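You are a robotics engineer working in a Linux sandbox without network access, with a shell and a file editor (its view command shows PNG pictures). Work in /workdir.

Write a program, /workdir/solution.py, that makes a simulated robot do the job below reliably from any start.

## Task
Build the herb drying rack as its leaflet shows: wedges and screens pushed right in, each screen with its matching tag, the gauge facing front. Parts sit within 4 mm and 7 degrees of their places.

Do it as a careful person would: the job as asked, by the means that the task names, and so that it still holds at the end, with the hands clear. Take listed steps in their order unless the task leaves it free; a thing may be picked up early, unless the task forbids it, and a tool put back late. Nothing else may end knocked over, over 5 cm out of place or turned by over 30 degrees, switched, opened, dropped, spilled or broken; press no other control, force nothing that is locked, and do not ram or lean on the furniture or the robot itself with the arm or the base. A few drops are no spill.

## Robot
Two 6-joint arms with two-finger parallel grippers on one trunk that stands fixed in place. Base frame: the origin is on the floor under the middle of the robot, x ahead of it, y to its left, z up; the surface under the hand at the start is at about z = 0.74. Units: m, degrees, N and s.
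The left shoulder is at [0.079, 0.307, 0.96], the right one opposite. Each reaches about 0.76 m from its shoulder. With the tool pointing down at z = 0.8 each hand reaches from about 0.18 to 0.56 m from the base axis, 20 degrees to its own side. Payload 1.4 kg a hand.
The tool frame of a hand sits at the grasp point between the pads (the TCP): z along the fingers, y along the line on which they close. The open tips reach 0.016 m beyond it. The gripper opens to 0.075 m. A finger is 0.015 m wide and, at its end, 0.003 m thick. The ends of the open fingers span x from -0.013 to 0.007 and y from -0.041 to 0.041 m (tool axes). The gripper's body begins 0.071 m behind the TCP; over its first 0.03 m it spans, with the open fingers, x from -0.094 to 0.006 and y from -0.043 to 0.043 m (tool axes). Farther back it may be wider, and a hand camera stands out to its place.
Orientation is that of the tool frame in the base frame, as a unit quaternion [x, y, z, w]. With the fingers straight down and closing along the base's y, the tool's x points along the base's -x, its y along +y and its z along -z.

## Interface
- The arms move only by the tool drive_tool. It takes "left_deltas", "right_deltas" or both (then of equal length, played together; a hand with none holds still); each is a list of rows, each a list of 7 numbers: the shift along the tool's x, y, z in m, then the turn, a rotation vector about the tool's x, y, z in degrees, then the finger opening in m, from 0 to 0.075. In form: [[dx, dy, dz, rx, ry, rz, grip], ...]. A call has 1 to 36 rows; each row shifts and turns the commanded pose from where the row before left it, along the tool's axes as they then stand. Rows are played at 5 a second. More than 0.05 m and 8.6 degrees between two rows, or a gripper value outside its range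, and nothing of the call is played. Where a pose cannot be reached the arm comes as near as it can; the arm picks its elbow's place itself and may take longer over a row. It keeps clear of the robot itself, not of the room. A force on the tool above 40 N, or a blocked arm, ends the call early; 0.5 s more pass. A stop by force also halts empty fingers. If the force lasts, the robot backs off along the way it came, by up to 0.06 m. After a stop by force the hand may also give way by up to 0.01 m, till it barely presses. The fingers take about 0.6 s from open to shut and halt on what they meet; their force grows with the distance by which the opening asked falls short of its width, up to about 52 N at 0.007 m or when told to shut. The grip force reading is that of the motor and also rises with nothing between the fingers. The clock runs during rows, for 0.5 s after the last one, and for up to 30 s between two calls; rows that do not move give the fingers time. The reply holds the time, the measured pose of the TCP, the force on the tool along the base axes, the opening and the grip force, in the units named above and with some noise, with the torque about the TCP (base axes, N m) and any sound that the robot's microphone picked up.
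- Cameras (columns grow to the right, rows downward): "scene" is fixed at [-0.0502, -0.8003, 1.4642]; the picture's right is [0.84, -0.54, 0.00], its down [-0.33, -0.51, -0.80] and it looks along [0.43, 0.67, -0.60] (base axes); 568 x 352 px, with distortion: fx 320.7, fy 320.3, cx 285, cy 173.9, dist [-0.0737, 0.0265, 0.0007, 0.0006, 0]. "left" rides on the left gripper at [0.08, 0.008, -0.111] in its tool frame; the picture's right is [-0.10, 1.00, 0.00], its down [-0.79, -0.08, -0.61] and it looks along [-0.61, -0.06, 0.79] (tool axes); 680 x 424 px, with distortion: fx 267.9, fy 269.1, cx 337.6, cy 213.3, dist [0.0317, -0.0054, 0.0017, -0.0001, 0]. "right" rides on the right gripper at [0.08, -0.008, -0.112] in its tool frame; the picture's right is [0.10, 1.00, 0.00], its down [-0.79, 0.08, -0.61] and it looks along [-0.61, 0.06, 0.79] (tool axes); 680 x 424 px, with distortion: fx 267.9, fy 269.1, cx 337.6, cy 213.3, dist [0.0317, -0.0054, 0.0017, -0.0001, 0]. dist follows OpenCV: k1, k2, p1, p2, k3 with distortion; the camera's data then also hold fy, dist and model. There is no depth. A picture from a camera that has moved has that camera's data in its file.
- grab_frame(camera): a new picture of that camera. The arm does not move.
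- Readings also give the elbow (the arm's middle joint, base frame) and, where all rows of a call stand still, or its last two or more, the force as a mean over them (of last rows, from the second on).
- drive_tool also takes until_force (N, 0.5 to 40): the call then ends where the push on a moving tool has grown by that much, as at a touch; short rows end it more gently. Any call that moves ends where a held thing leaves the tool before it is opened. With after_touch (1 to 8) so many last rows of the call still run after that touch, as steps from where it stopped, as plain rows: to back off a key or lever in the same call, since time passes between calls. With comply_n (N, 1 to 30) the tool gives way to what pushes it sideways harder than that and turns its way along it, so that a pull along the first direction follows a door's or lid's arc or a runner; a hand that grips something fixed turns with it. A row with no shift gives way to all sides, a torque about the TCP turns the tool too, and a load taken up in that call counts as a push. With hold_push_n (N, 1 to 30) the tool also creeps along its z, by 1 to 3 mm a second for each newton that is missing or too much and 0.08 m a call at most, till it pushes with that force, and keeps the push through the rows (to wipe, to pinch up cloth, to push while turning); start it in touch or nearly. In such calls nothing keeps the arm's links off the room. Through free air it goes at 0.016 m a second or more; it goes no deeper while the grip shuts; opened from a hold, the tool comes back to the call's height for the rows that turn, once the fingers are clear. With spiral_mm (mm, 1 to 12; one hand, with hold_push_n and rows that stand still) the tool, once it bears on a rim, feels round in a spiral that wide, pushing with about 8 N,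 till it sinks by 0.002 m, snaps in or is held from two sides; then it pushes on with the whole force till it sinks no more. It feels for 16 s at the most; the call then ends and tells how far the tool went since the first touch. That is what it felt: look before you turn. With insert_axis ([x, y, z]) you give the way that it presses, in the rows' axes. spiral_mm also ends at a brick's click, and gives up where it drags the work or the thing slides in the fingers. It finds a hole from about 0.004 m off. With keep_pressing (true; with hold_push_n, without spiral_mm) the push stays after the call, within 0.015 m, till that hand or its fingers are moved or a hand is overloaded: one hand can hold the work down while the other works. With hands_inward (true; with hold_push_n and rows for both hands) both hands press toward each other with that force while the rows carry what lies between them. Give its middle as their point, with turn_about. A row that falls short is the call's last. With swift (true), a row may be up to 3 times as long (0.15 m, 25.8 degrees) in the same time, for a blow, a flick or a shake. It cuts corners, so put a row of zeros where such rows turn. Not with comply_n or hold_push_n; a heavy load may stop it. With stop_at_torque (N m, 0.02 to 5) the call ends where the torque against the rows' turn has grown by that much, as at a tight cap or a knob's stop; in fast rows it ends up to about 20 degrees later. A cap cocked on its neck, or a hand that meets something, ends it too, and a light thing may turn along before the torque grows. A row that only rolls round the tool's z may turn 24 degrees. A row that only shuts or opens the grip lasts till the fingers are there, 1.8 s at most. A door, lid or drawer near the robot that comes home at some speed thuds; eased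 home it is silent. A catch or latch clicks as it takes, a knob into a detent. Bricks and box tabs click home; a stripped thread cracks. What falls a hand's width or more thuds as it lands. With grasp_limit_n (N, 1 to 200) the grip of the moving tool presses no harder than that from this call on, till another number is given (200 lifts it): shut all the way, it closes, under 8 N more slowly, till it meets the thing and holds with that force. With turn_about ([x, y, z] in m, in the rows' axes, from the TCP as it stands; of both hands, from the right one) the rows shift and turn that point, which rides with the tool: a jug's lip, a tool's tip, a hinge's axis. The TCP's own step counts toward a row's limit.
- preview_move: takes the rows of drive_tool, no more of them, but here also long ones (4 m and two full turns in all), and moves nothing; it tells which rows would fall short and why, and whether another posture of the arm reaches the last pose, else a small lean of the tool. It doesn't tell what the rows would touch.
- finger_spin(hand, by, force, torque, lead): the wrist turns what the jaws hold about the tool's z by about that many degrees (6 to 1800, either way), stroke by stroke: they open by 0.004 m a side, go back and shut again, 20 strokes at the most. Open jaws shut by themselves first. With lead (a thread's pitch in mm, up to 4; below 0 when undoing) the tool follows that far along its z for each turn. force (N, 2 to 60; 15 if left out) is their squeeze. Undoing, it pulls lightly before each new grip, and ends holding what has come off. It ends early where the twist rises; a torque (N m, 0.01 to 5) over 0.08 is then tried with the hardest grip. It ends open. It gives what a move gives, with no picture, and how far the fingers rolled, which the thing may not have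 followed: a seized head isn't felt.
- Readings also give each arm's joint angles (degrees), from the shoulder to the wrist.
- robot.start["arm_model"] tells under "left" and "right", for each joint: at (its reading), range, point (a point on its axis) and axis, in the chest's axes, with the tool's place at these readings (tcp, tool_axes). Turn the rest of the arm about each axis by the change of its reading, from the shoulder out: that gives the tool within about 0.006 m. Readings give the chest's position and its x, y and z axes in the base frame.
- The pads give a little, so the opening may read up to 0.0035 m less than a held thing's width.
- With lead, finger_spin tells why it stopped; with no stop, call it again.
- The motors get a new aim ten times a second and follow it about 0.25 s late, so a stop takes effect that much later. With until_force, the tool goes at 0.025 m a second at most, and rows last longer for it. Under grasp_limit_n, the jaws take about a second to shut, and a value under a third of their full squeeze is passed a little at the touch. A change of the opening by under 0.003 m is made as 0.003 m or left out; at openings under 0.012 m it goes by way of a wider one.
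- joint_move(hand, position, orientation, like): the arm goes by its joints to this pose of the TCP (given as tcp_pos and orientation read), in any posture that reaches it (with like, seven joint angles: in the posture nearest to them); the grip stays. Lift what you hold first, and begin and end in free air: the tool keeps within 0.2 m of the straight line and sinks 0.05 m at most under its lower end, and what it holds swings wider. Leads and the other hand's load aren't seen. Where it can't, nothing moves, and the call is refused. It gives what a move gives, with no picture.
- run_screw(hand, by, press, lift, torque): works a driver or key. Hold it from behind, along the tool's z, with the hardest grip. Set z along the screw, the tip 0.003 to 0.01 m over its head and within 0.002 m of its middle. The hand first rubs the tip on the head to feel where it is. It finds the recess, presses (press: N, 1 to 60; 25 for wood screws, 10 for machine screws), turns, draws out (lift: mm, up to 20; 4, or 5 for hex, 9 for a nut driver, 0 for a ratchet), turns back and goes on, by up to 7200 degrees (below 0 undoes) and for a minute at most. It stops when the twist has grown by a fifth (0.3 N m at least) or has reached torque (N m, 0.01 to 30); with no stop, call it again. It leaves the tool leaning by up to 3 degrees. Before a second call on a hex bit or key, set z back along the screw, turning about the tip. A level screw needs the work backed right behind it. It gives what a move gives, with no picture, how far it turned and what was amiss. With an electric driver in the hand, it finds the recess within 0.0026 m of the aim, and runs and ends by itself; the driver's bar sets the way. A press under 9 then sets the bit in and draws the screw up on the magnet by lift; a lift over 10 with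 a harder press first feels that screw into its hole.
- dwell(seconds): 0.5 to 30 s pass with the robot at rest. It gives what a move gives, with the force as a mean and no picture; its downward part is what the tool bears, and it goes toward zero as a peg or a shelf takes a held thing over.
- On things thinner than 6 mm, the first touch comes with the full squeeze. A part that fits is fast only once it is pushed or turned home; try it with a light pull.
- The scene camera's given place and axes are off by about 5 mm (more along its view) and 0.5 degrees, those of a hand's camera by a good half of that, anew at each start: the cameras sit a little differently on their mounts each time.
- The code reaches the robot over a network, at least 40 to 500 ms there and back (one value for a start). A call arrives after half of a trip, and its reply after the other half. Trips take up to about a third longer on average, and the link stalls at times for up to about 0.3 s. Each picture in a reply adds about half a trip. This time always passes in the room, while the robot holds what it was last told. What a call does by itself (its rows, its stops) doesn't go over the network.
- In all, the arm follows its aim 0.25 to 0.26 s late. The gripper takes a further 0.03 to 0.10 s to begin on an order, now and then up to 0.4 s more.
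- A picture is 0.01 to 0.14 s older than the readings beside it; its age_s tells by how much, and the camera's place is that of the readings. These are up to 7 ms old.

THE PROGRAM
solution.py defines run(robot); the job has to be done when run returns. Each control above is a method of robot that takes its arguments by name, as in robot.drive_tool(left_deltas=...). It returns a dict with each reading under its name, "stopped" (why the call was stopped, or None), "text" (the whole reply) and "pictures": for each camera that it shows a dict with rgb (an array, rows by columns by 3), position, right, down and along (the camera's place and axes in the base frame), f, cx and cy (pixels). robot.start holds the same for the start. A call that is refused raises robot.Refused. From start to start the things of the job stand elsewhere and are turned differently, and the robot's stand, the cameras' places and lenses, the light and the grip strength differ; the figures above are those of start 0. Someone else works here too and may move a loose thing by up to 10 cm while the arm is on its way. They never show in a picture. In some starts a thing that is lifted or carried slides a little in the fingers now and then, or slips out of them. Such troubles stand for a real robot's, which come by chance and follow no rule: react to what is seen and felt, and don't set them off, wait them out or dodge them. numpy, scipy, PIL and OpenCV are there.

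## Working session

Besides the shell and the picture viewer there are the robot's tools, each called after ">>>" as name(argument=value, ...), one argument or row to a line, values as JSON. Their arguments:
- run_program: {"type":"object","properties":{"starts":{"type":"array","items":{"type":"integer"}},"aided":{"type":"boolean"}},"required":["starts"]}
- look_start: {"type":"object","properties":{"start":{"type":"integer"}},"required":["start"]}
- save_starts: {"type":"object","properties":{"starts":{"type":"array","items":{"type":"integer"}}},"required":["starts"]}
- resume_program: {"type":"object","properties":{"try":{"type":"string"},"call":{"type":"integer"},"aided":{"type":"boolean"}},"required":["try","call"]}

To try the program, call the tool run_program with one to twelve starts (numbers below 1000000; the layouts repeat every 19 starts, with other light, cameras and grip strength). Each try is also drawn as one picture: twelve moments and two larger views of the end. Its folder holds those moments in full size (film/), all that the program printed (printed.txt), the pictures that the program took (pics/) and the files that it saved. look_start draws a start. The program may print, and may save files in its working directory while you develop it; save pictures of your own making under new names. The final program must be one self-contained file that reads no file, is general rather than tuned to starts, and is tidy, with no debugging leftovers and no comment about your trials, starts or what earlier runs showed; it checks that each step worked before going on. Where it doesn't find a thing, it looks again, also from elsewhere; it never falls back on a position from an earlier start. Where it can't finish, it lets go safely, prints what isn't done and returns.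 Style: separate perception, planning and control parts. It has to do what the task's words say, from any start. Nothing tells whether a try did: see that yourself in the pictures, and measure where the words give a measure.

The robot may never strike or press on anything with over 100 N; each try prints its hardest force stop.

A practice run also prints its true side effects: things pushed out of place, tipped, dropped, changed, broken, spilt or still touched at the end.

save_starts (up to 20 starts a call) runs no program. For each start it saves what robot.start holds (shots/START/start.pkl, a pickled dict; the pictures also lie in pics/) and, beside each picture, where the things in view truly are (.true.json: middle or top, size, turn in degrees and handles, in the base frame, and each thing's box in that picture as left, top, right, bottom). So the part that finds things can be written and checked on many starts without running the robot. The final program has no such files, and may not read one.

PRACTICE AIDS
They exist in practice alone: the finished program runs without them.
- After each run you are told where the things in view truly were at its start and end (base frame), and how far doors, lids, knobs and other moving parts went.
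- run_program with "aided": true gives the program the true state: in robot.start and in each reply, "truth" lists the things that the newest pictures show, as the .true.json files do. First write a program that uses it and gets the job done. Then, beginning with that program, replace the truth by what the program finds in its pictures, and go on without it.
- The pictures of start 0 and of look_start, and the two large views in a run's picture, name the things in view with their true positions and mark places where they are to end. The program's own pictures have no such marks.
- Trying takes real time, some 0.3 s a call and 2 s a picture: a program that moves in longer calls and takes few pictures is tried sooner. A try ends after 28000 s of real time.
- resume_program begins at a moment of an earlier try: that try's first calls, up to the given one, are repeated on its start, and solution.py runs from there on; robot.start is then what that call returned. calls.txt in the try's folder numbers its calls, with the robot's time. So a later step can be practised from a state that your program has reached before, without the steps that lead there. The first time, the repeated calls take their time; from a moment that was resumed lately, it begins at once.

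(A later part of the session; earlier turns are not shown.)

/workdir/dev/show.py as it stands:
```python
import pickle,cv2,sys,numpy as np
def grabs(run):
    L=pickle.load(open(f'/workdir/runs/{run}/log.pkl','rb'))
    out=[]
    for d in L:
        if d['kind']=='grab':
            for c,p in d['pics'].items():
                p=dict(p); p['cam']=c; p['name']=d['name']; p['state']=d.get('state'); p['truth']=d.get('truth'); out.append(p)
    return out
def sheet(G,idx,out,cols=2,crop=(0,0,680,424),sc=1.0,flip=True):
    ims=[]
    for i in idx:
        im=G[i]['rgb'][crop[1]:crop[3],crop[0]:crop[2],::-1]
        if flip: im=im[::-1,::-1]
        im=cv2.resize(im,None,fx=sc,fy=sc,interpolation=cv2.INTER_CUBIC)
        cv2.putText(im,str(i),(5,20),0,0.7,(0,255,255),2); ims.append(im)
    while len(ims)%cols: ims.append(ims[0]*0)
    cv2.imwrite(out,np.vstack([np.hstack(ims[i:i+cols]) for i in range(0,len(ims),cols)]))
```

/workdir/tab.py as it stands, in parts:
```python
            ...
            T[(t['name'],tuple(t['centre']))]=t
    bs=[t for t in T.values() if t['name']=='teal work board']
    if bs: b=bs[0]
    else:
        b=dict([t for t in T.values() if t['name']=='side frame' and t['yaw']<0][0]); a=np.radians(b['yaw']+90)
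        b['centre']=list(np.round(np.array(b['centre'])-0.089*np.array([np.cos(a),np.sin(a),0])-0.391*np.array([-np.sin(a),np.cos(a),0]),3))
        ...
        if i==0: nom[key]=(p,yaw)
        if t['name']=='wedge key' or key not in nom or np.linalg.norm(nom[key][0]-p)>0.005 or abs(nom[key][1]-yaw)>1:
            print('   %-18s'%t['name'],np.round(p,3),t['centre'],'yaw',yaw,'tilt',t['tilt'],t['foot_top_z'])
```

View /workdir/v/a.png

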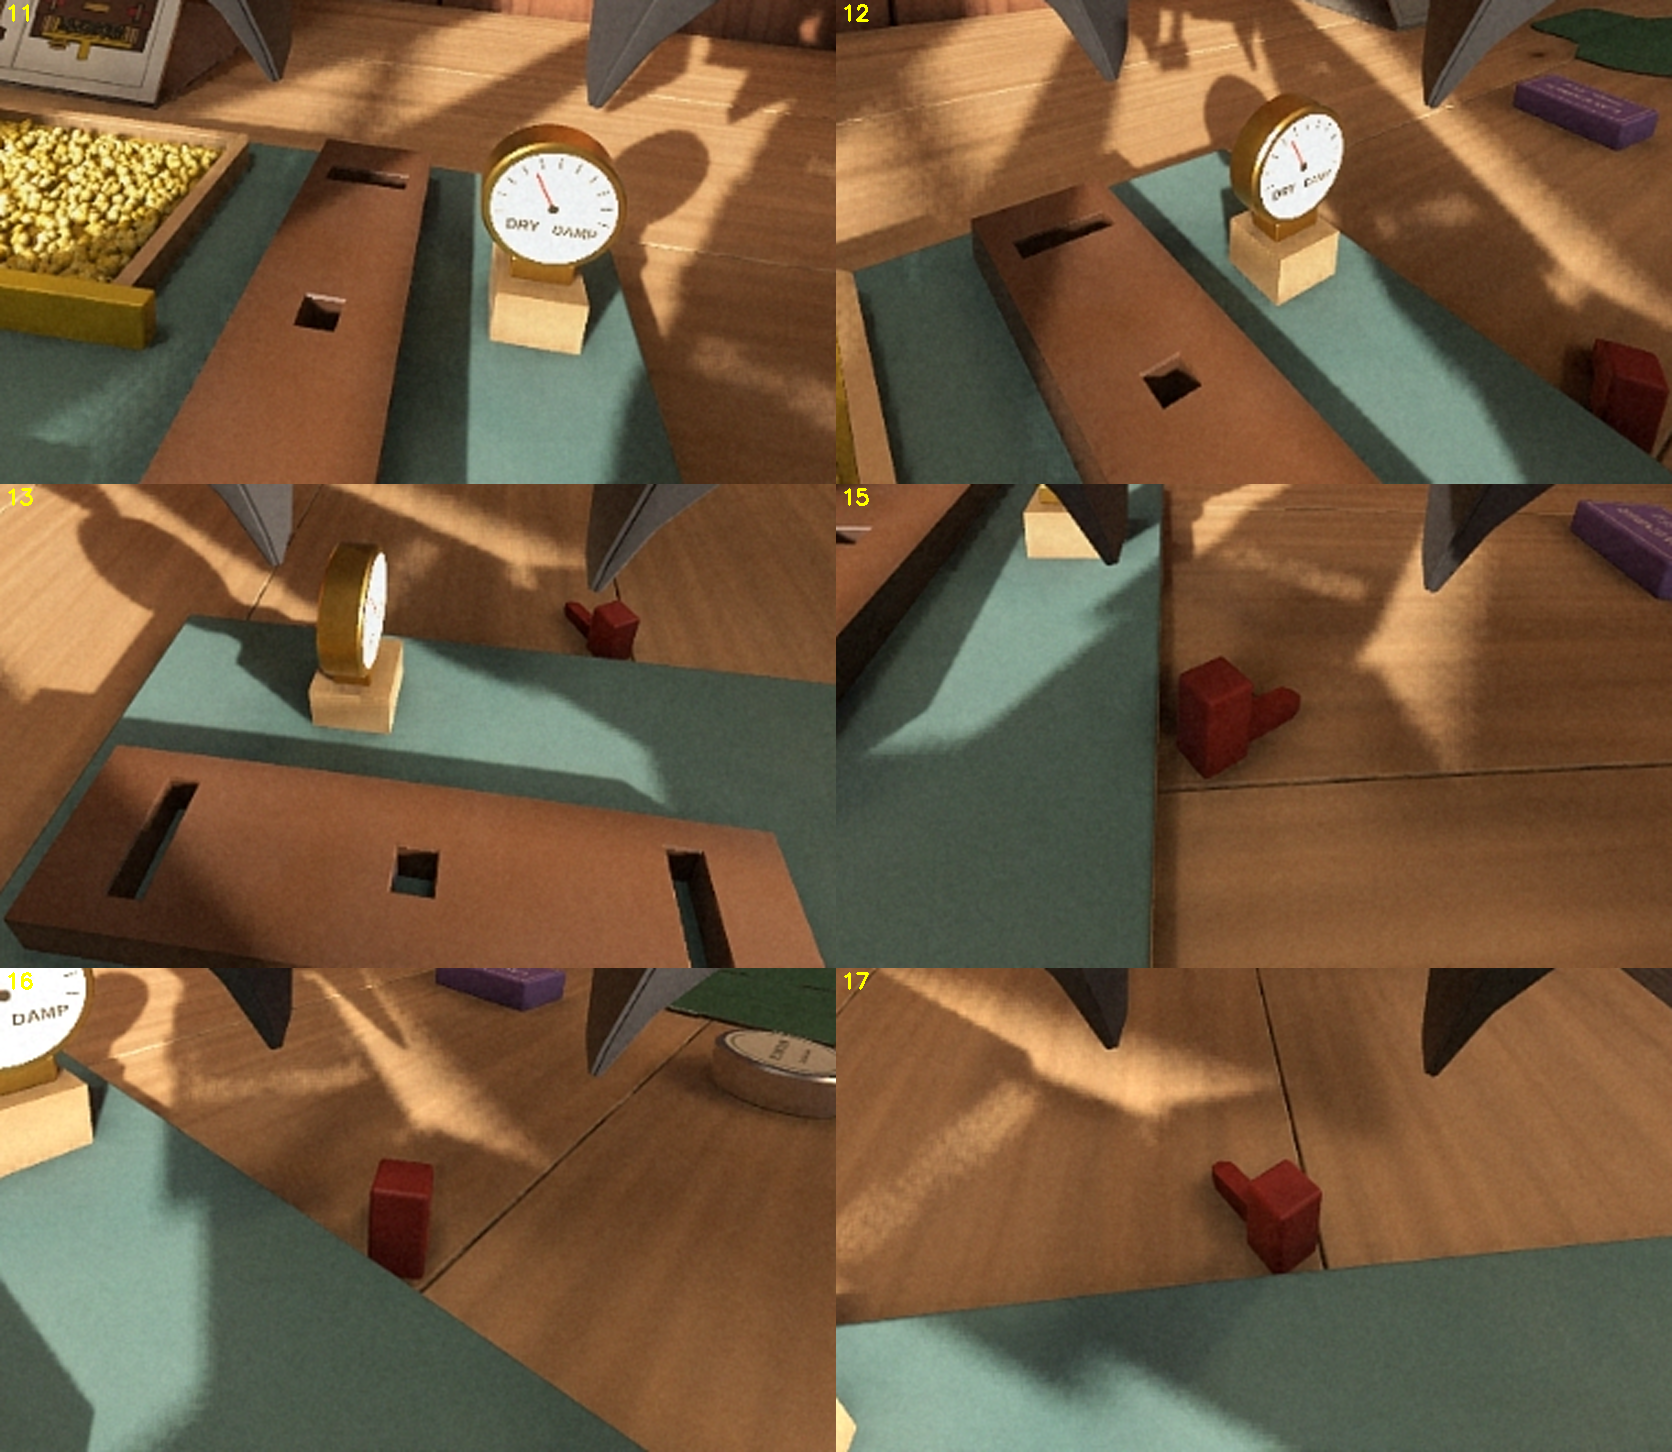

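View /workdir/v/b.png

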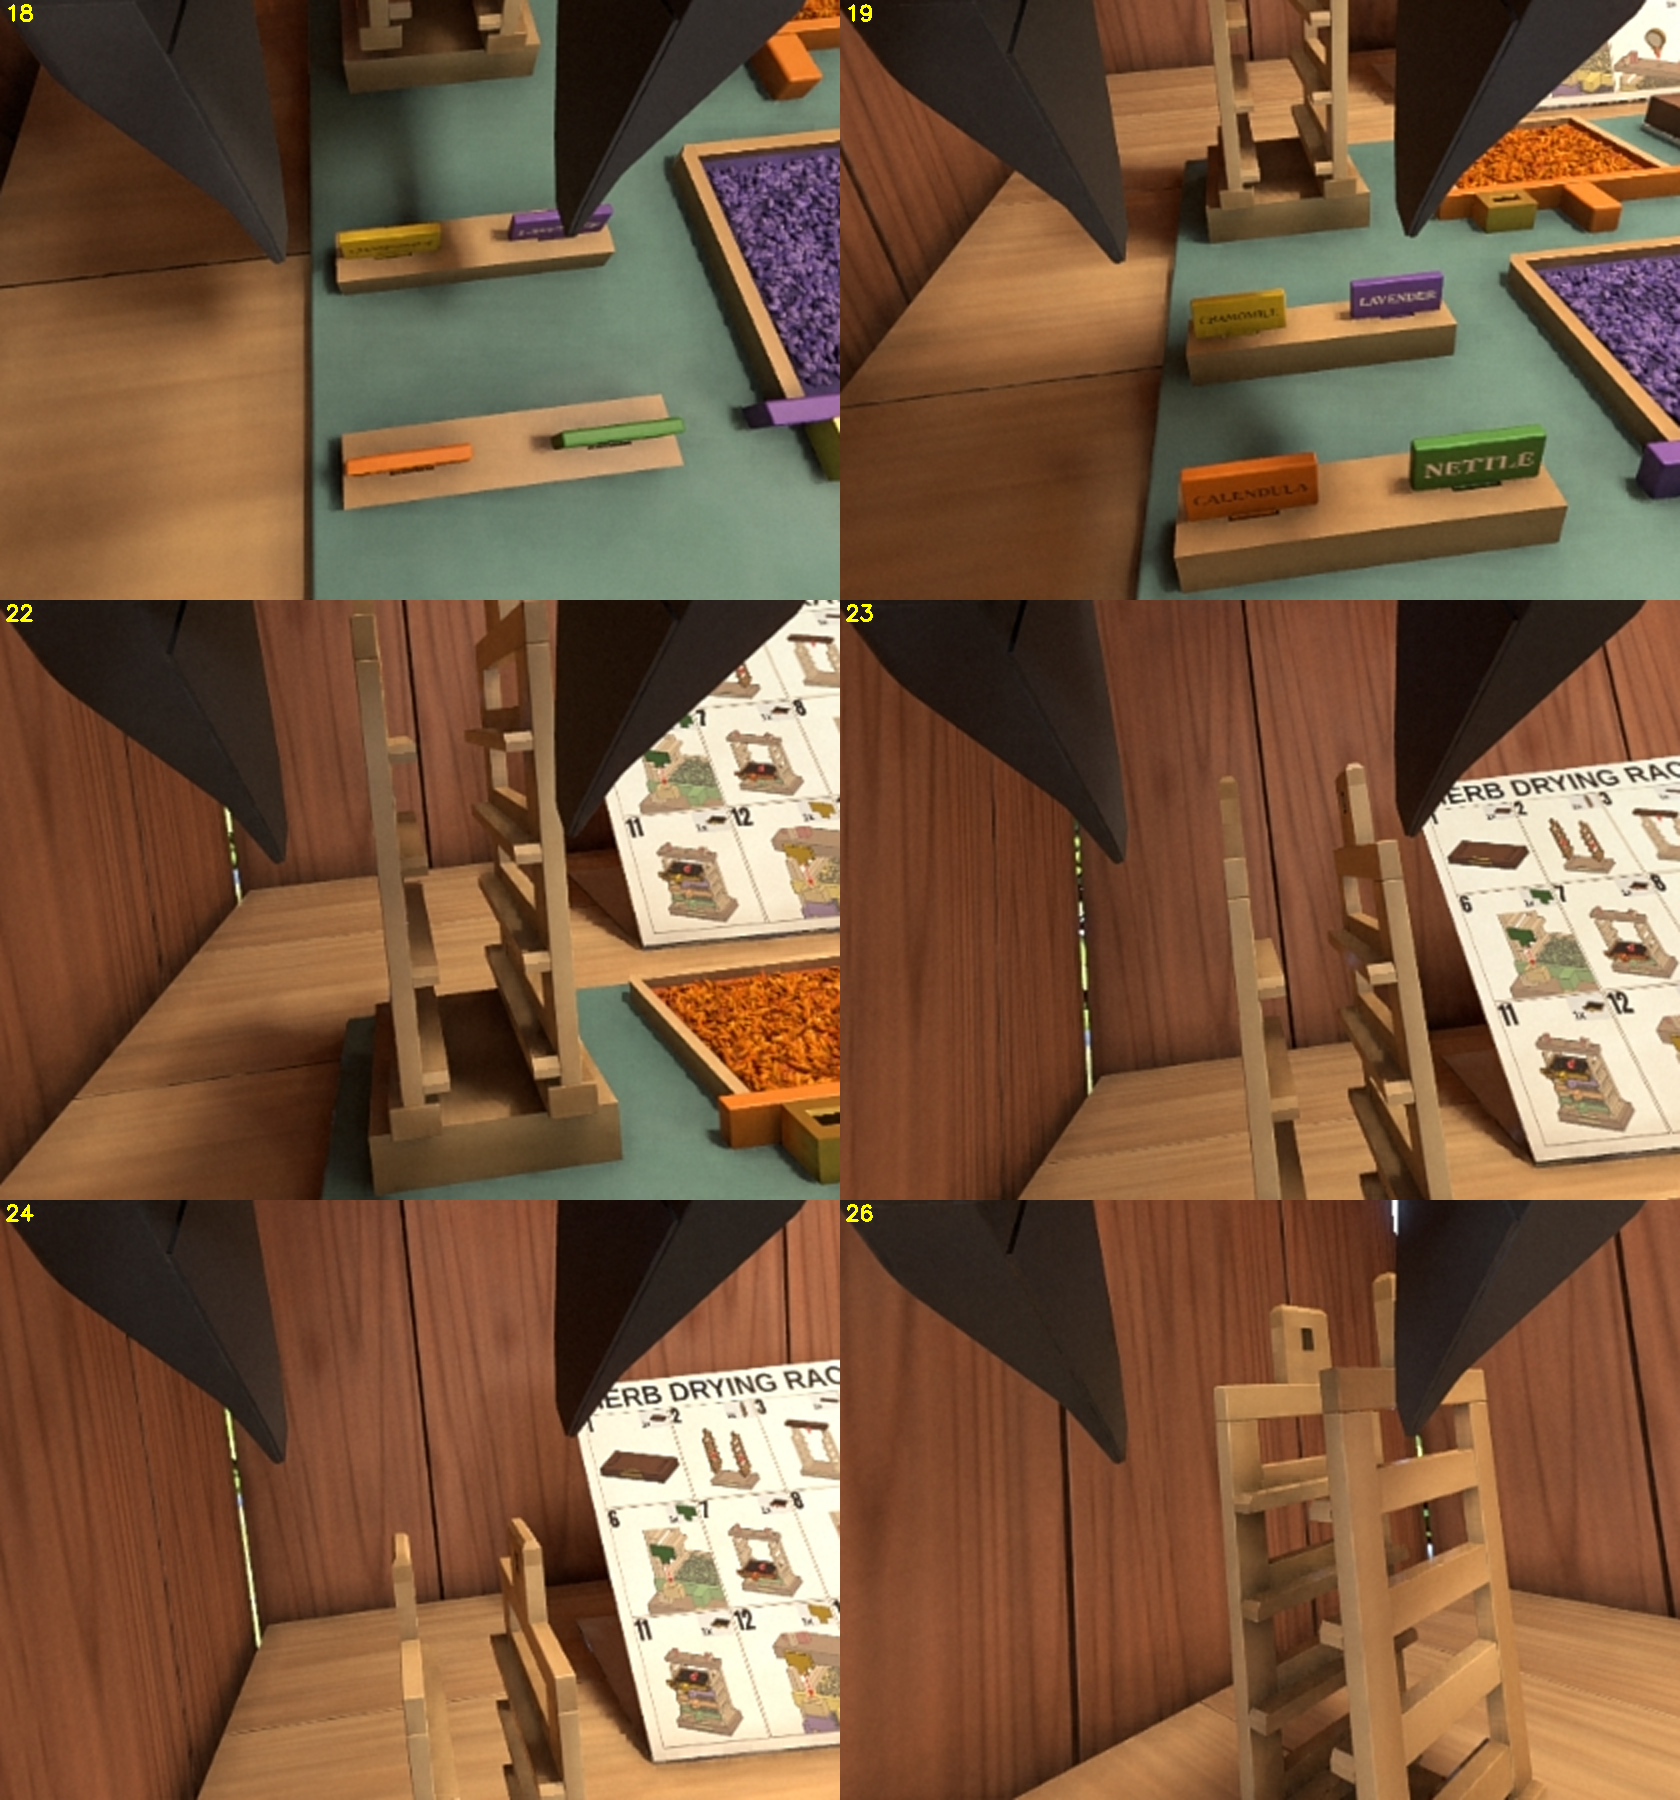

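```bash
cd /workdir
cat > dev/meas.py <<'E'
"""dev tool: fit dimensions, part poses and camera poses to survey pictures"""
import numpy as np, cv2, pickle
from scipy.spatial.transform import Rotation as Rot
import sys; sys.path.insert(0,'/workdir/dev')
from show import grabs
def T_of(R,p):
    T=np.eye(4); T[:3,:3]=R; T[:3,3]=p; return T
def yawT(p,a): return T_of(Rot.from_euler('z',a,degrees=True).as_matrix(),p)
def expT(v): return T_of(cv2.Rodrigues(np.array(v[3:],float))[0],v[:3])
def B(x0,x1,y0,y1,z0,z1,m=0): return [min(x0,x1),min(y0,y1),min(z0,z1),max(x0,x1),max(y0,y1),max(z0,z1),m]
def C(x,y,dx,dy,z0,z1,m=0): return B(x-dx/2,x+dx/2,y-dy/2,y+dy/2,z0,z1,m)
def cut(bs,h):
    out=[]
    for b in bs:
        b=list(b)
        if any(b[a]>=h[a+3]-1e-9 or b[a+3]<=h[a]+1e-9 for a in range(3)): out.append(b); continue
        for a in (2,1,0):
            if b[a]<h[a]-1e-9: c=list(b); c[a+3]=h[a]; out.append(c); b[a]=h[a]
            if b[a+3]>h[a+3]+1e-9: c=list(b); c[a]=h[a+3]; out.append(c); b[a+3]=h[a+3]
    return out
def samples(bx,step=3.0):
    """bx in mm; descriptors (box,axis,s1,s2,t), outward offset"""
    D=[]
    for i,b in enumerate(bx):
        for a in range(3):
            L=b[a+3]-b[a]; n=max(1,int(round(L/(step if L<250 else step*2))))
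            for s1 in(0,1):
                for s2 in(0,1):
                    for k in range(n): D.append((i,a,s1,s2,(k+.5)/n))
    D=np.array(D); P=pos(bx,D); a=D[:,1].astype(int); I=np.eye(3)
    u,v=I[(a+1)%3],I[(a+2)%3]; M=[];off=np.zeros_like(P)
    for su,sv in((1,1),(1,-1),(-1,-1),(-1,1)):
        q=P+0.1*(su*u+sv*v); ins=((q[:,None]>bx[None,:,:3])&(q[:,None]<bx[None,:,3:6])).all(2)
        m=np.where(ins.any(1),bx[ins.argmax(1),6]+1,0); M.append(m); off+=(m==0)[:,None]*(su*u+sv*v)
    M=np.array(M).T; n=(M>0).sum(1); mx=M.max(1); mn=np.where(M>0,M,99).min(1)
    keep=(n==1)|(n==3)|((n==2)&(mx!=mn))
    keep&=~((n==3)&(np.array([0])[0]>0))
    _,ui=np.unique(np.round(np.c_[P/1.5,a]).astype(int)[keep],axis=0,return_index=True)
    idx=np.flatnonzero(keep)[ui]
    return D[idx],np.sign(off[idx])*0.3
def pos(bx,D):
    i=D[:,0].astype(int);a=D[:,1].astype(int);b=bx[i];r=np.arange(len(D));P=np.zeros((len(D),3))
    P[r,a]=b[r,a]+(b[r,a+3]-b[r,a])*D[:,4]
    P[r,(a+1)%3]=b[r,(a+1)%3+3*D[:,2].astype(int)];P[r,(a+2)%3]=b[r,(a+2)%3+3*D[:,3].astype(int)]
    return P
def proj(g,Cam,P):
    X=(P-Cam[:3,3])@Cam[:3,:3]; z=np.maximum(X[...,2],1e-3); x=X[...,0]/z;y=X[...,1]/z
    k1,k2,p1,p2,k3=g['dist']; r2=np.minimum(x*x+y*y,4); f=1+k1*r2+k2*r2*r2+k3*r2**3
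    xd=x*f+2*p1*x*y+p2*(r2+2*x*x); yd=y*f+p1*(r2+2*y*y)+2*p2*x*y
    return np.stack([g['f']*xd+g['cx'],g['fy']*yd+g['cy']],-1),X[...,2]
def camT(g):
    R=np.array([g['right'],g['down'],g['along']]).T; u,_,vt=np.linalg.svd(R); return T_of(u@vt,g['position'])
def ray(g,Cam,uv):
    K=np.array([[g['f'],0,g['cx']],[0,g['fy'],g['cy']],[0,0,1]])
    x=cv2.undistortPoints(np.array(uv,float).reshape(-1,1,2),K,np.array(g['dist'])).reshape(-1,2)
    return np.c_[x,np.ones(len(x))]@Cam[:3,:3].T
def blocked(o,P,bx):
    d=P-o; d=np.where(np.abs(d)<1e-9,1e-9,d)
    t0=(bx[None,:,:3]-o)/d[:,None]; t1=(bx[None,:,3:6]-o)/d[:,None]
    a=np.minimum(t0,t1).max(2); b=np.maximum(t0,t1).min(2)
    return ((a<b)&(a<1)&(b>0)).any(1)
def handmask(g):
    m=np.zeros(g['rgb'].shape[:2],np.uint8)
    if g['cam']=='scene': return m>0
    P=np.array([(262,165),(268,172),(255,305),(390,330),(394,185),(405,178),(440,225),(500,265),(532,315),(475,400),(475,424),(150,424),(150,390),(95,320),(135,262),(215,210)],float)
    if g['cam']=='left': P[:,0]=675-P[:,0]
    cv2.fillPoly(m,[P.astype(np.int32)],1); return cv2.dilate(m,np.ones((9,9)))>0
def profiles(g,uv,nrm,R,half=3):
    if 'log' not in g: g['log']=np.log(g['rgb'].astype(np.float32)+25)
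    s=np.arange(-R-1,R+1.01,0.5); t=np.arange(-half,half+.1,1.5); tan=np.c_[-nrm[:,1],nrm[:,0]]
    G=uv[:,None,None]+s[None,:,None,None]*nrm[:,None,None]+t[None,None,:,None]*tan[:,None,None]
    G=G.reshape(len(uv),-1,2).astype(np.float32)
    V=cv2.remap(g['log'],G[...,0],G[...,1],cv2.INTER_LINEAR,borderMode=cv2.BORDER_REPLICATE).reshape(len(uv),len(s),len(t),3).mean(2)
    d=V[:,4:]-V[:,:-4]; m=d.mean(2,keepdims=True)
    return s[2:-2],np.sqrt(m[...,0]**2+4*((d-m)**2).sum(2))
def match(s,E,sig):
    pk=(E[:,1:-1]>=E[:,:-2])&(E[:,1:-1]>E[:,2:]); den=E[:,:-2]-2*E[:,1:-1]+E[:,2:]
    loc=s[1:-1]+np.where(pk,0.25*(E[:,:-2]-E[:,2:])/np.minimum(den,-1e-9),0)
    st=pk*np.clip((E[:,1:-1]-0.04)/0.2,0,1)
    return loc,st
class Scene:
    def __init__(S,model,dims,poses):
        S.model=model;S.dims=dict(dims);S.poses=poses  # name->(shape,T,sigma6)
    def build(S):
        S.bx={k:np.array(v,float) for k,v in S.model(S.dims).items()}
        S.sm={k:samples(b) for k,b in S.bx.items()}
    def visible(S,g,Cam,only=None):
        out=[]; hm=handmask(g); H,W=hm.shape
        for n,(sh,T,_) in S.poses.items():
            if only and n not in only: continue
            D,off=S.sm[sh]; P=pos(S.bx[sh],D); Pw=(P*1e-3)@T[:3,:3].T+T[:3,3]
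            uv,z=proj(g,Cam,Pw); ok=(z>0.03)&(uv[:,0]>4)&(uv[:,0]<W-5)&(uv[:,1]>4)&(uv[:,1]<H-5)
            i=np.flatnonzero(ok); i=i[~hm[uv[i,1].astype(int),uv[i,0].astype(int)]]
            if not len(i): continue
            Q=((P+off)[i]*1e-3)@T[:3,:3].T+T[:3,3]; v=np.ones(len(i),bool)
            for n2,(sh2,T2,_) in S.poses.items():
                v[v]&=~blocked((Cam[:3,3]-T2[:3,3])@T2[:3,:3]*1e3,(Q[v]-T2[:3,3])@T2[:3,:3]*1e3,S.bx[sh2])
            i=i[v]
            if not len(i): continue
            d=np.eye(3)[D[i,1].astype(int)]@T[:3,:3].T; t=proj(g,Cam,Pw[i]+d*1e-3)[0]-uv[i]; L=np.linalg.norm(t,axis=1); t/=L[:,None]+1e-9
            k=L>0.25
            out.append(dict(n=n,i=i[k],P=Pw[i][k],uv=uv[i][k],nrm=np.c_[-t[:,1],t[:,0]][k],L=L[k],z=z[i][k]))
        return [o for o in out if len(o['i'])]
    def draw(S,g,Cam,sc=2.4,crop=None,flip=True):
        im=cv2.resize(g['rgb'][:,:,::-1],None,fx=sc,fy=sc,interpolation=cv2.INTER_CUBIC)
        im=(255*(im/255.)**0.75).astype(np.uint8)
        for o in S.visible(g,Cam):
            for p in (o['uv']+.5)*sc-.5: cv2.circle(im,(int(round(p[0]*8)),int(round(p[1]*8))),8,(255,255,0),-1,cv2.LINE_AA,3)
        if crop: im=im[int(crop[1]*sc):int(crop[3]*sc),int(crop[0]*sc):int(crop[2]*sc)]
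        return np.ascontiguousarray(im[::-1,::-1]) if flip else im
def jac(g,Cam,P,nrm):
    uv=proj(g,Cam,P)[0]
    return np.stack([((proj(g,Cam,P+e*1e-4)[0]-uv)*nrm).sum(1)*1e4 for e in np.eye(3)],1)
def camsearch(S,g,Cam,sp,sr,R=30,only=None,seed=0):
    from scipy.ndimage import gaussian_filter1d
    rng=np.random.default_rng(seed)
    V=S.visible(g,Cam,only); P=np.vstack([o['P'] for o in V]);uv=np.vstack([o['uv'] for o in V]);nrm=np.vstack([o['nrm'] for o in V]);L=np.concatenate([o['L'] for o in V])
    k=rng.choice(len(P),min(500,len(P)),replace=False,p=L/L.sum()); P,uv,nrm=P[k],uv[k],nrm[k]
    s,E=profiles(g,uv,nrm,R); E=np.clip((E-0.04)/0.25,0,1)
    G=jac(g,Cam,P,nrm); c=Cam[:3,3]+Cam[:3,:3]@[0,-0.02,0.13]; J=-np.c_[G,np.cross(P-c,G)]; sd=np.array([sp]*3+[np.radians(sr)]*3)
    X=rng.normal(size=(4000,6))
    for it,sg in enumerate([5,4,3,2.5,2,1.5,1.2,1,1,.7]):
        F=np.log(0.15+gaussian_filter1d(E,sg*2,axis=1)); F-=F.mean(1,keepdims=True)
        d=np.clip(np.round(((X*sd)@J.T-s[0])*2).astype(int),0,len(s)-1)
        sc=F[np.arange(len(P)),d].mean(1)*100-0.5*(X**2).sum(1)
        top=X[np.argsort(-sc)[:100]]; best=top[0]
        X=top[rng.integers(0,100,2000)]+0.6*(top[rng.integers(0,100,2000)]-top[rng.integers(0,100,2000)]); X[0]=best
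    v=best*sd; return T_of(np.eye(3),c)@expT(v)@T_of(np.eye(3),-c)@Cam,sc.max()
def bundle(S,G,cams,free,sigs=(3,2,1.5,1,1,0.8),zmax=0.5,camsd=(0.02,0.1),verbose=True):
    names=[n for n in S.poses if np.any(S.poses[n][2])]; nv=len(G); N=6*nv+6*len(names)+len(free)
    for sig in sigs:
        S.build(); H=np.zeros((N,N)); b=np.zeros(N); dB={}
        for f in free:
            d=dict(S.dims); d[f]+=0.01; m=S.model(d)
            for k in m:
                a=np.array(m[k],float)
                if a.shape==S.bx[k].shape and np.abs(a-S.bx[k]).max()>0: dB[f,k]=(pos(a,S.sm[k][0])-pos(S.bx[k],S.sm[k][0]))*0.1
        stats=[]
        for vi,(g,Cam) in enumerate(zip(G,cams)):
            tot=0;inl=0
            for o in S.visible(g,Cam):
                s,E=profiles(g,o['uv'],o['nrm'],int(3*sig)+1); loc,st=match(s,E,sig)
                w=st*np.exp(-0.5*(loc/sig)**2); r=(w*loc).sum(1)/(w.sum(1)+1e-9); w=w.sum(1)/(w.sum(1)+0.15)*np.clip(o['L']/1.5,0,1)*(o['z']<zmax)
                tot+=len(w); inl+=((np.abs(r)<1)&(st.sum(1)>0.1)).sum()
                A=jac(g,Cam,o['P'],o['nrm']); J=np.zeros((len(r),N)); J[:,6*vi:6*vi+6]=-np.c_[A,np.cross(o['P']-Cam[:3,3],A)]
                sh,T,sd=S.poses[o['n']]
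                if o['n'] in names: j=6*nv+6*names.index(o['n']); J[:,j:j+6]=np.c_[A,np.cross(o['P']-T[:3,3],A)]
                for j,f in enumerate(free):
                    if (f,sh) in dB: J[:,6*nv+6*len(names)+j]=((dB[f,sh][o['i']]@T[:3,:3].T)*A).sum(1)
                H+=J.T@(J*w[:,None]); b+=J.T@(w*r)
            stats.append(round(inl/max(tot,1),2))
        sd=np.concatenate([np.tile([camsd[0]]*3+[camsd[1]]*3,nv)]+[np.maximum(S.poses[n][2],1e-8) for n in names]+[np.ones(len(free))*1.0])
        Hs=H*sd*sd[:,None]+np.eye(N); x=np.linalg.solve(Hs,b*sd)*sd
        for vi in range(nv):
            D=expT(x[6*vi:6*vi+6]); cams[vi]=T_of(D[:3,:3]@cams[vi][:3,:3],cams[vi][:3,3]+D[:3,3])
        for j,n in enumerate(names):
            sh,T,sg=S.poses[n]; D=expT(x[6*nv+6*j:6*nv+6*j+6]); S.poses[n]=(sh,T_of(D[:3,:3]@T[:3,:3],T[:3,3]+D[:3,3]),sg)
        for j,f in enumerate(free): S.dims[f]+=x[6*nv+6*len(names)+j]
    S.build()
    if verbose:
        cov=np.sqrt(np.diag(np.linalg.inv(Hs)))*sd
        print('inliers',stats); print(' '.join('%s=%.2f(%.2f)'%(f,S.dims[f],cov[6*nv+6*len(names)+j]) for j,f in enumerate(free)))
    return cams
E
cat > dev/mmodel.py <<'E'
from meas import *
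DIMS=dict(slot_y=72,slot_w=9.5,slot_l=74,
 fh_x=89.5,fh_y=365,fh_dx=112,fh_dy=86,fh_z=22,
 th_x1=-115.5,th_x2=-45.5,th_y=365,th_dx=20,th_dy=96,th_z=16,
 gh_x=80.5,gh_y=-395,gh_dx=26,gh_dy=26,gh_z=18,
 bs_y=72,bs_w=9.5,bs_l=30,bh_x=12,bh_y=12,
 sf_x0=-42,sf_x1=-34,st_w=126,st_z0=0,st_z1=12,st_rim=5,sh_w=14,sh_z0=1,sh_z1=15,sk_y=42,sk_w=26,sk_l=18,sk_z0=0,sk_z1=15,ks_l=7,ks_w=14,ks_x=9,
 f_t=8,f_foot=8,f_footw=16,f_stile=12,f_top=176,f_rail=14,f_tw=28,f_tt=8,f_r0=16,f_pitch=36,f_rt=4,f_rw=14,f_rl=100,f_bar0=0,f_bar1=16,f_hw=7,f_h0=194,f_h1=204,
 w_head=14,w_pw=7,w_p0=2,w_p1=10,t_z0=12,t_pw=12)
def model(d):
    g=type('D',(),d); M={}
    M['board']=[C(0,0,330,860,-12,0,0),C(g.fh_x,g.fh_y,g.fh_dx,g.fh_dy,0,g.fh_z,1),C(g.th_x1,g.th_y,g.th_dx,g.th_dy,0,g.th_z,1),C(g.th_x2,g.th_y,g.th_dx,g.th_dy,0,g.th_z,1),C(g.gh_x,g.gh_y,g.gh_dx,g.gh_dy,0,g.gh_z,1)]
    b=[C(0,0,122,192,0,26)]
    for s in(1,-1): b=cut(b,C(0,s*g.slot_y,g.slot_l,g.slot_w,6,30))
    M['base']=b
    b=[C(0,0,48,196,0,16)]
    for s in(1,-1): b=cut(b,C(0,s*g.bs_y,g.bs_l,g.bs_w,-1,30))
    M['bar']=cut(b,C(0,0,g.bh_x,g.bh_y,-1,30))
    tray=cut([B(g.sf_x1,68,-g.st_w/2,g.st_w/2,g.st_z0,g.st_z1,1)],B(g.sf_x1-1,68-g.st_rim,-g.st_w/2+g.st_rim,g.st_w/2-g.st_rim,g.st_z1-3,30))
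    sock=cut([B(g.sf_x0-g.sk_l,g.sf_x0,g.sk_y-g.sk_w/2,g.sk_y+g.sk_w/2,g.sk_z0,g.sk_z1,2)],C(g.sf_x0-g.ks_x,g.sk_y,g.ks_l,g.ks_w,3,30))
    M['screen']=[B(g.sf_x0,g.sf_x1,-76,76,0,16),B(-68,g.sf_x0,-g.sh_w/2,g.sh_w/2,g.sh_z0,g.sh_z1)]+tray+sock
    t=g.f_t/2
    f=[C(0,0,100,g.f_footw,0,g.f_foot),C(0,0,100,g.f_t,g.f_top-g.f_rail,g.f_top),C(0,0,70,8,-18,0)]
    f+=cut([C(0,0,g.f_tw,g.f_tt,g.f_top,213)],C(0,0,g.f_hw,20,g.f_h0,g.f_h1))
    f+=[B(s*50,s*(50-g.f_stile),-t,t,g.f_foot,g.f_top-g.f_rail) for s in(1,-1)]
    for k in range(4):
        z=g.f_r0+k*g.f_pitch
        f+=[B(-g.f_rl/2,g.f_rl/2,t,g.f_rw,z,z+g.f_rt),B(-50+g.f_stile,50-g.f_stile,-t,t,z+g.f_bar0,z+g.f_bar1)]
    M['frame']=f
    M['wedge']=[B(-18.5,-18.5+g.w_head,-7,7,0,24),B(-18.5+g.w_head,18.5,-g.w_pw/2,g.w_pw/2,g.w_p0,g.w_p1)]
    M['tag']=[C(0,0,4,36,g.t_z0,28),C(0,0,3.9,g.t_pw,0,g.t_z0)]
    return M
def truth_poses(truth):
    P={}; flat=np.array([1e-3,1e-3,0,0,0,0.02]); all6=np.array([1e-3]*3+[0.02]*3)
    for t in truth:
        n=t['name']; c=np.array(t['centre']); c[2]=t['foot_top_z'][0]; y=t['yaw']
        if n=='teal work board': c[2]=0.752; P['board']=('board',yawT(c,y+90),np.zeros(6))
        if n=='rack base': P['base']=('base',yawT(c,y+90),flat)
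        if n=='top bar': P['bar']=('bar',yawT(c,y+90),flat)
        if n.endswith('screen'): P[n]=('screen',yawT(c,y+90),flat)
        if n.endswith('tag'): P[n]=('tag',yawT(c,y+90),all6)
        if n=='wedge key': P['wedge%d'%sum(k.startswith('wedge') for k in P)]=('wedge',yawT(c,y+WEDGE_TURN),flat)
        if n=='side frame':
            c[2]=0.774; P['frame%d'%sum(k.startswith('frame') for k in P)]=('frame',yawT(c,y-90)@yawT([0,-0.003,0],0),all6)
    return P
WEDGE_TURN=180
E
cat > dev/m1.py <<'E'
from mmodel import *
import json
G=grabs('003_start0')
truth=json.load(open('/workdir/shots/0/pics/000_scene.true.json'))['things']
S=Scene(model,DIMS,truth_poses(truth)); S.build()
cams=[]
idx=list(range(2,24))
for i in idx:
    c=camT(G[i]); c1,sc=camsearch(S,G[i],c,0.008,3); c1,sc=camsearch(S,G[i],c1,0.003,1,12); cams.append(c1)
    print(i,G[i]['name'],round(sc,1),np.round((c1[:3,3]-c[:3,3])*1e3,1),np.round(Rot.from_matrix(c1[:3,:3]@c[:3,:3].T).as_rotvec(degrees=True),1))
pickle.dump(dict(zip(idx,cams)),open('/workdir/v/cams.pkl','wb'))
cv2.imwrite('/workdir/v/a.png',np.vstack([np.hstack([S.draw(G[i],cams[idx.index(i)],1.4) for i in r]) for r in((3,7),(13,19),(22,17))]))
E
cd dev; time python3 m1.py
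```

```text
2 base 62.2 [-2.7  1.7 -1.4] [-1.7 -2.5  2.3]
3 base 71.1 [-0.4  6.   1.7] [-1.6 -2.1  1.9]
4 base 66.3 [-4.2  0.1 -1.6] [-0.6 -1.5  2.3]
5 base 74.5 [-2.   6.7  2.3] [-1.  -2.3  2.5]
6 nettle 54.6 [-1.1  4.9 -2.7] [-0.5 -1.6  2.4]
7 nettle 55.9 [-2.2  0.9 -9.2] [-1.6 -3.3  1.9]
8 nettle 55.5 [-1.3  0.6  2.1] [-1.4 -1.8  2. ]
9 nettle 61.2 [-4.  -4.6 -1.6] [-0.5 -1.4  2.8]
10 nettle 56.7 [-4.7 -0.4  0.8] [-0.3 -1.1  2.7]
11 bar 52.3 [-4.5  2.6 -2.5] [-2.7 -2.3  1.3]
12 bar 75.2 [-3.5 -0.7  0.8] [-1.6 -0.6  2.1]
13 bar 106.6 [-3.1  1.4 -2.3] [-1.2 -0.6  2.3]
14 wedge 68.7 [ 2.1  1.3 -0.6] [-1.  -0.6  2.7]
15 wedge 69.5 [-1.  -0.8 -0.2] [-2.1 -0.5  1.9]
16 wedge 96.1 [-3.  -0.1 -3.2] [-2.9 -0.4  1.8]
17 wedge 100.7 [-2.4  7.1 -3.8] [-3.4 -0.   2.4]
18 tags 65.3 [ 3.  -1.6  0.2] [ 1.  -1.  -1.4]
19 tags 57.7 [1.2 0.4 5.2] [ 1.5 -0.1 -0.6]
20 tags 52.0 [-0.7  0.7  2. ] [ 1.  -0.5 -1. ]
21 tags 59.6 [ 3.3 -1.5  2.9] [ 0.9 -0.2 -0.7]
22 frames 47.3 [-8.1  0.2 -2.3] [ 0.9 -1.8 -0. ]
23 frames 74.3 [-12.9   0.4 -11. ] [ 1.  -3.2  0.9]
real	0m13.598s
user	0m23.473s
sys	0m0.778s
```

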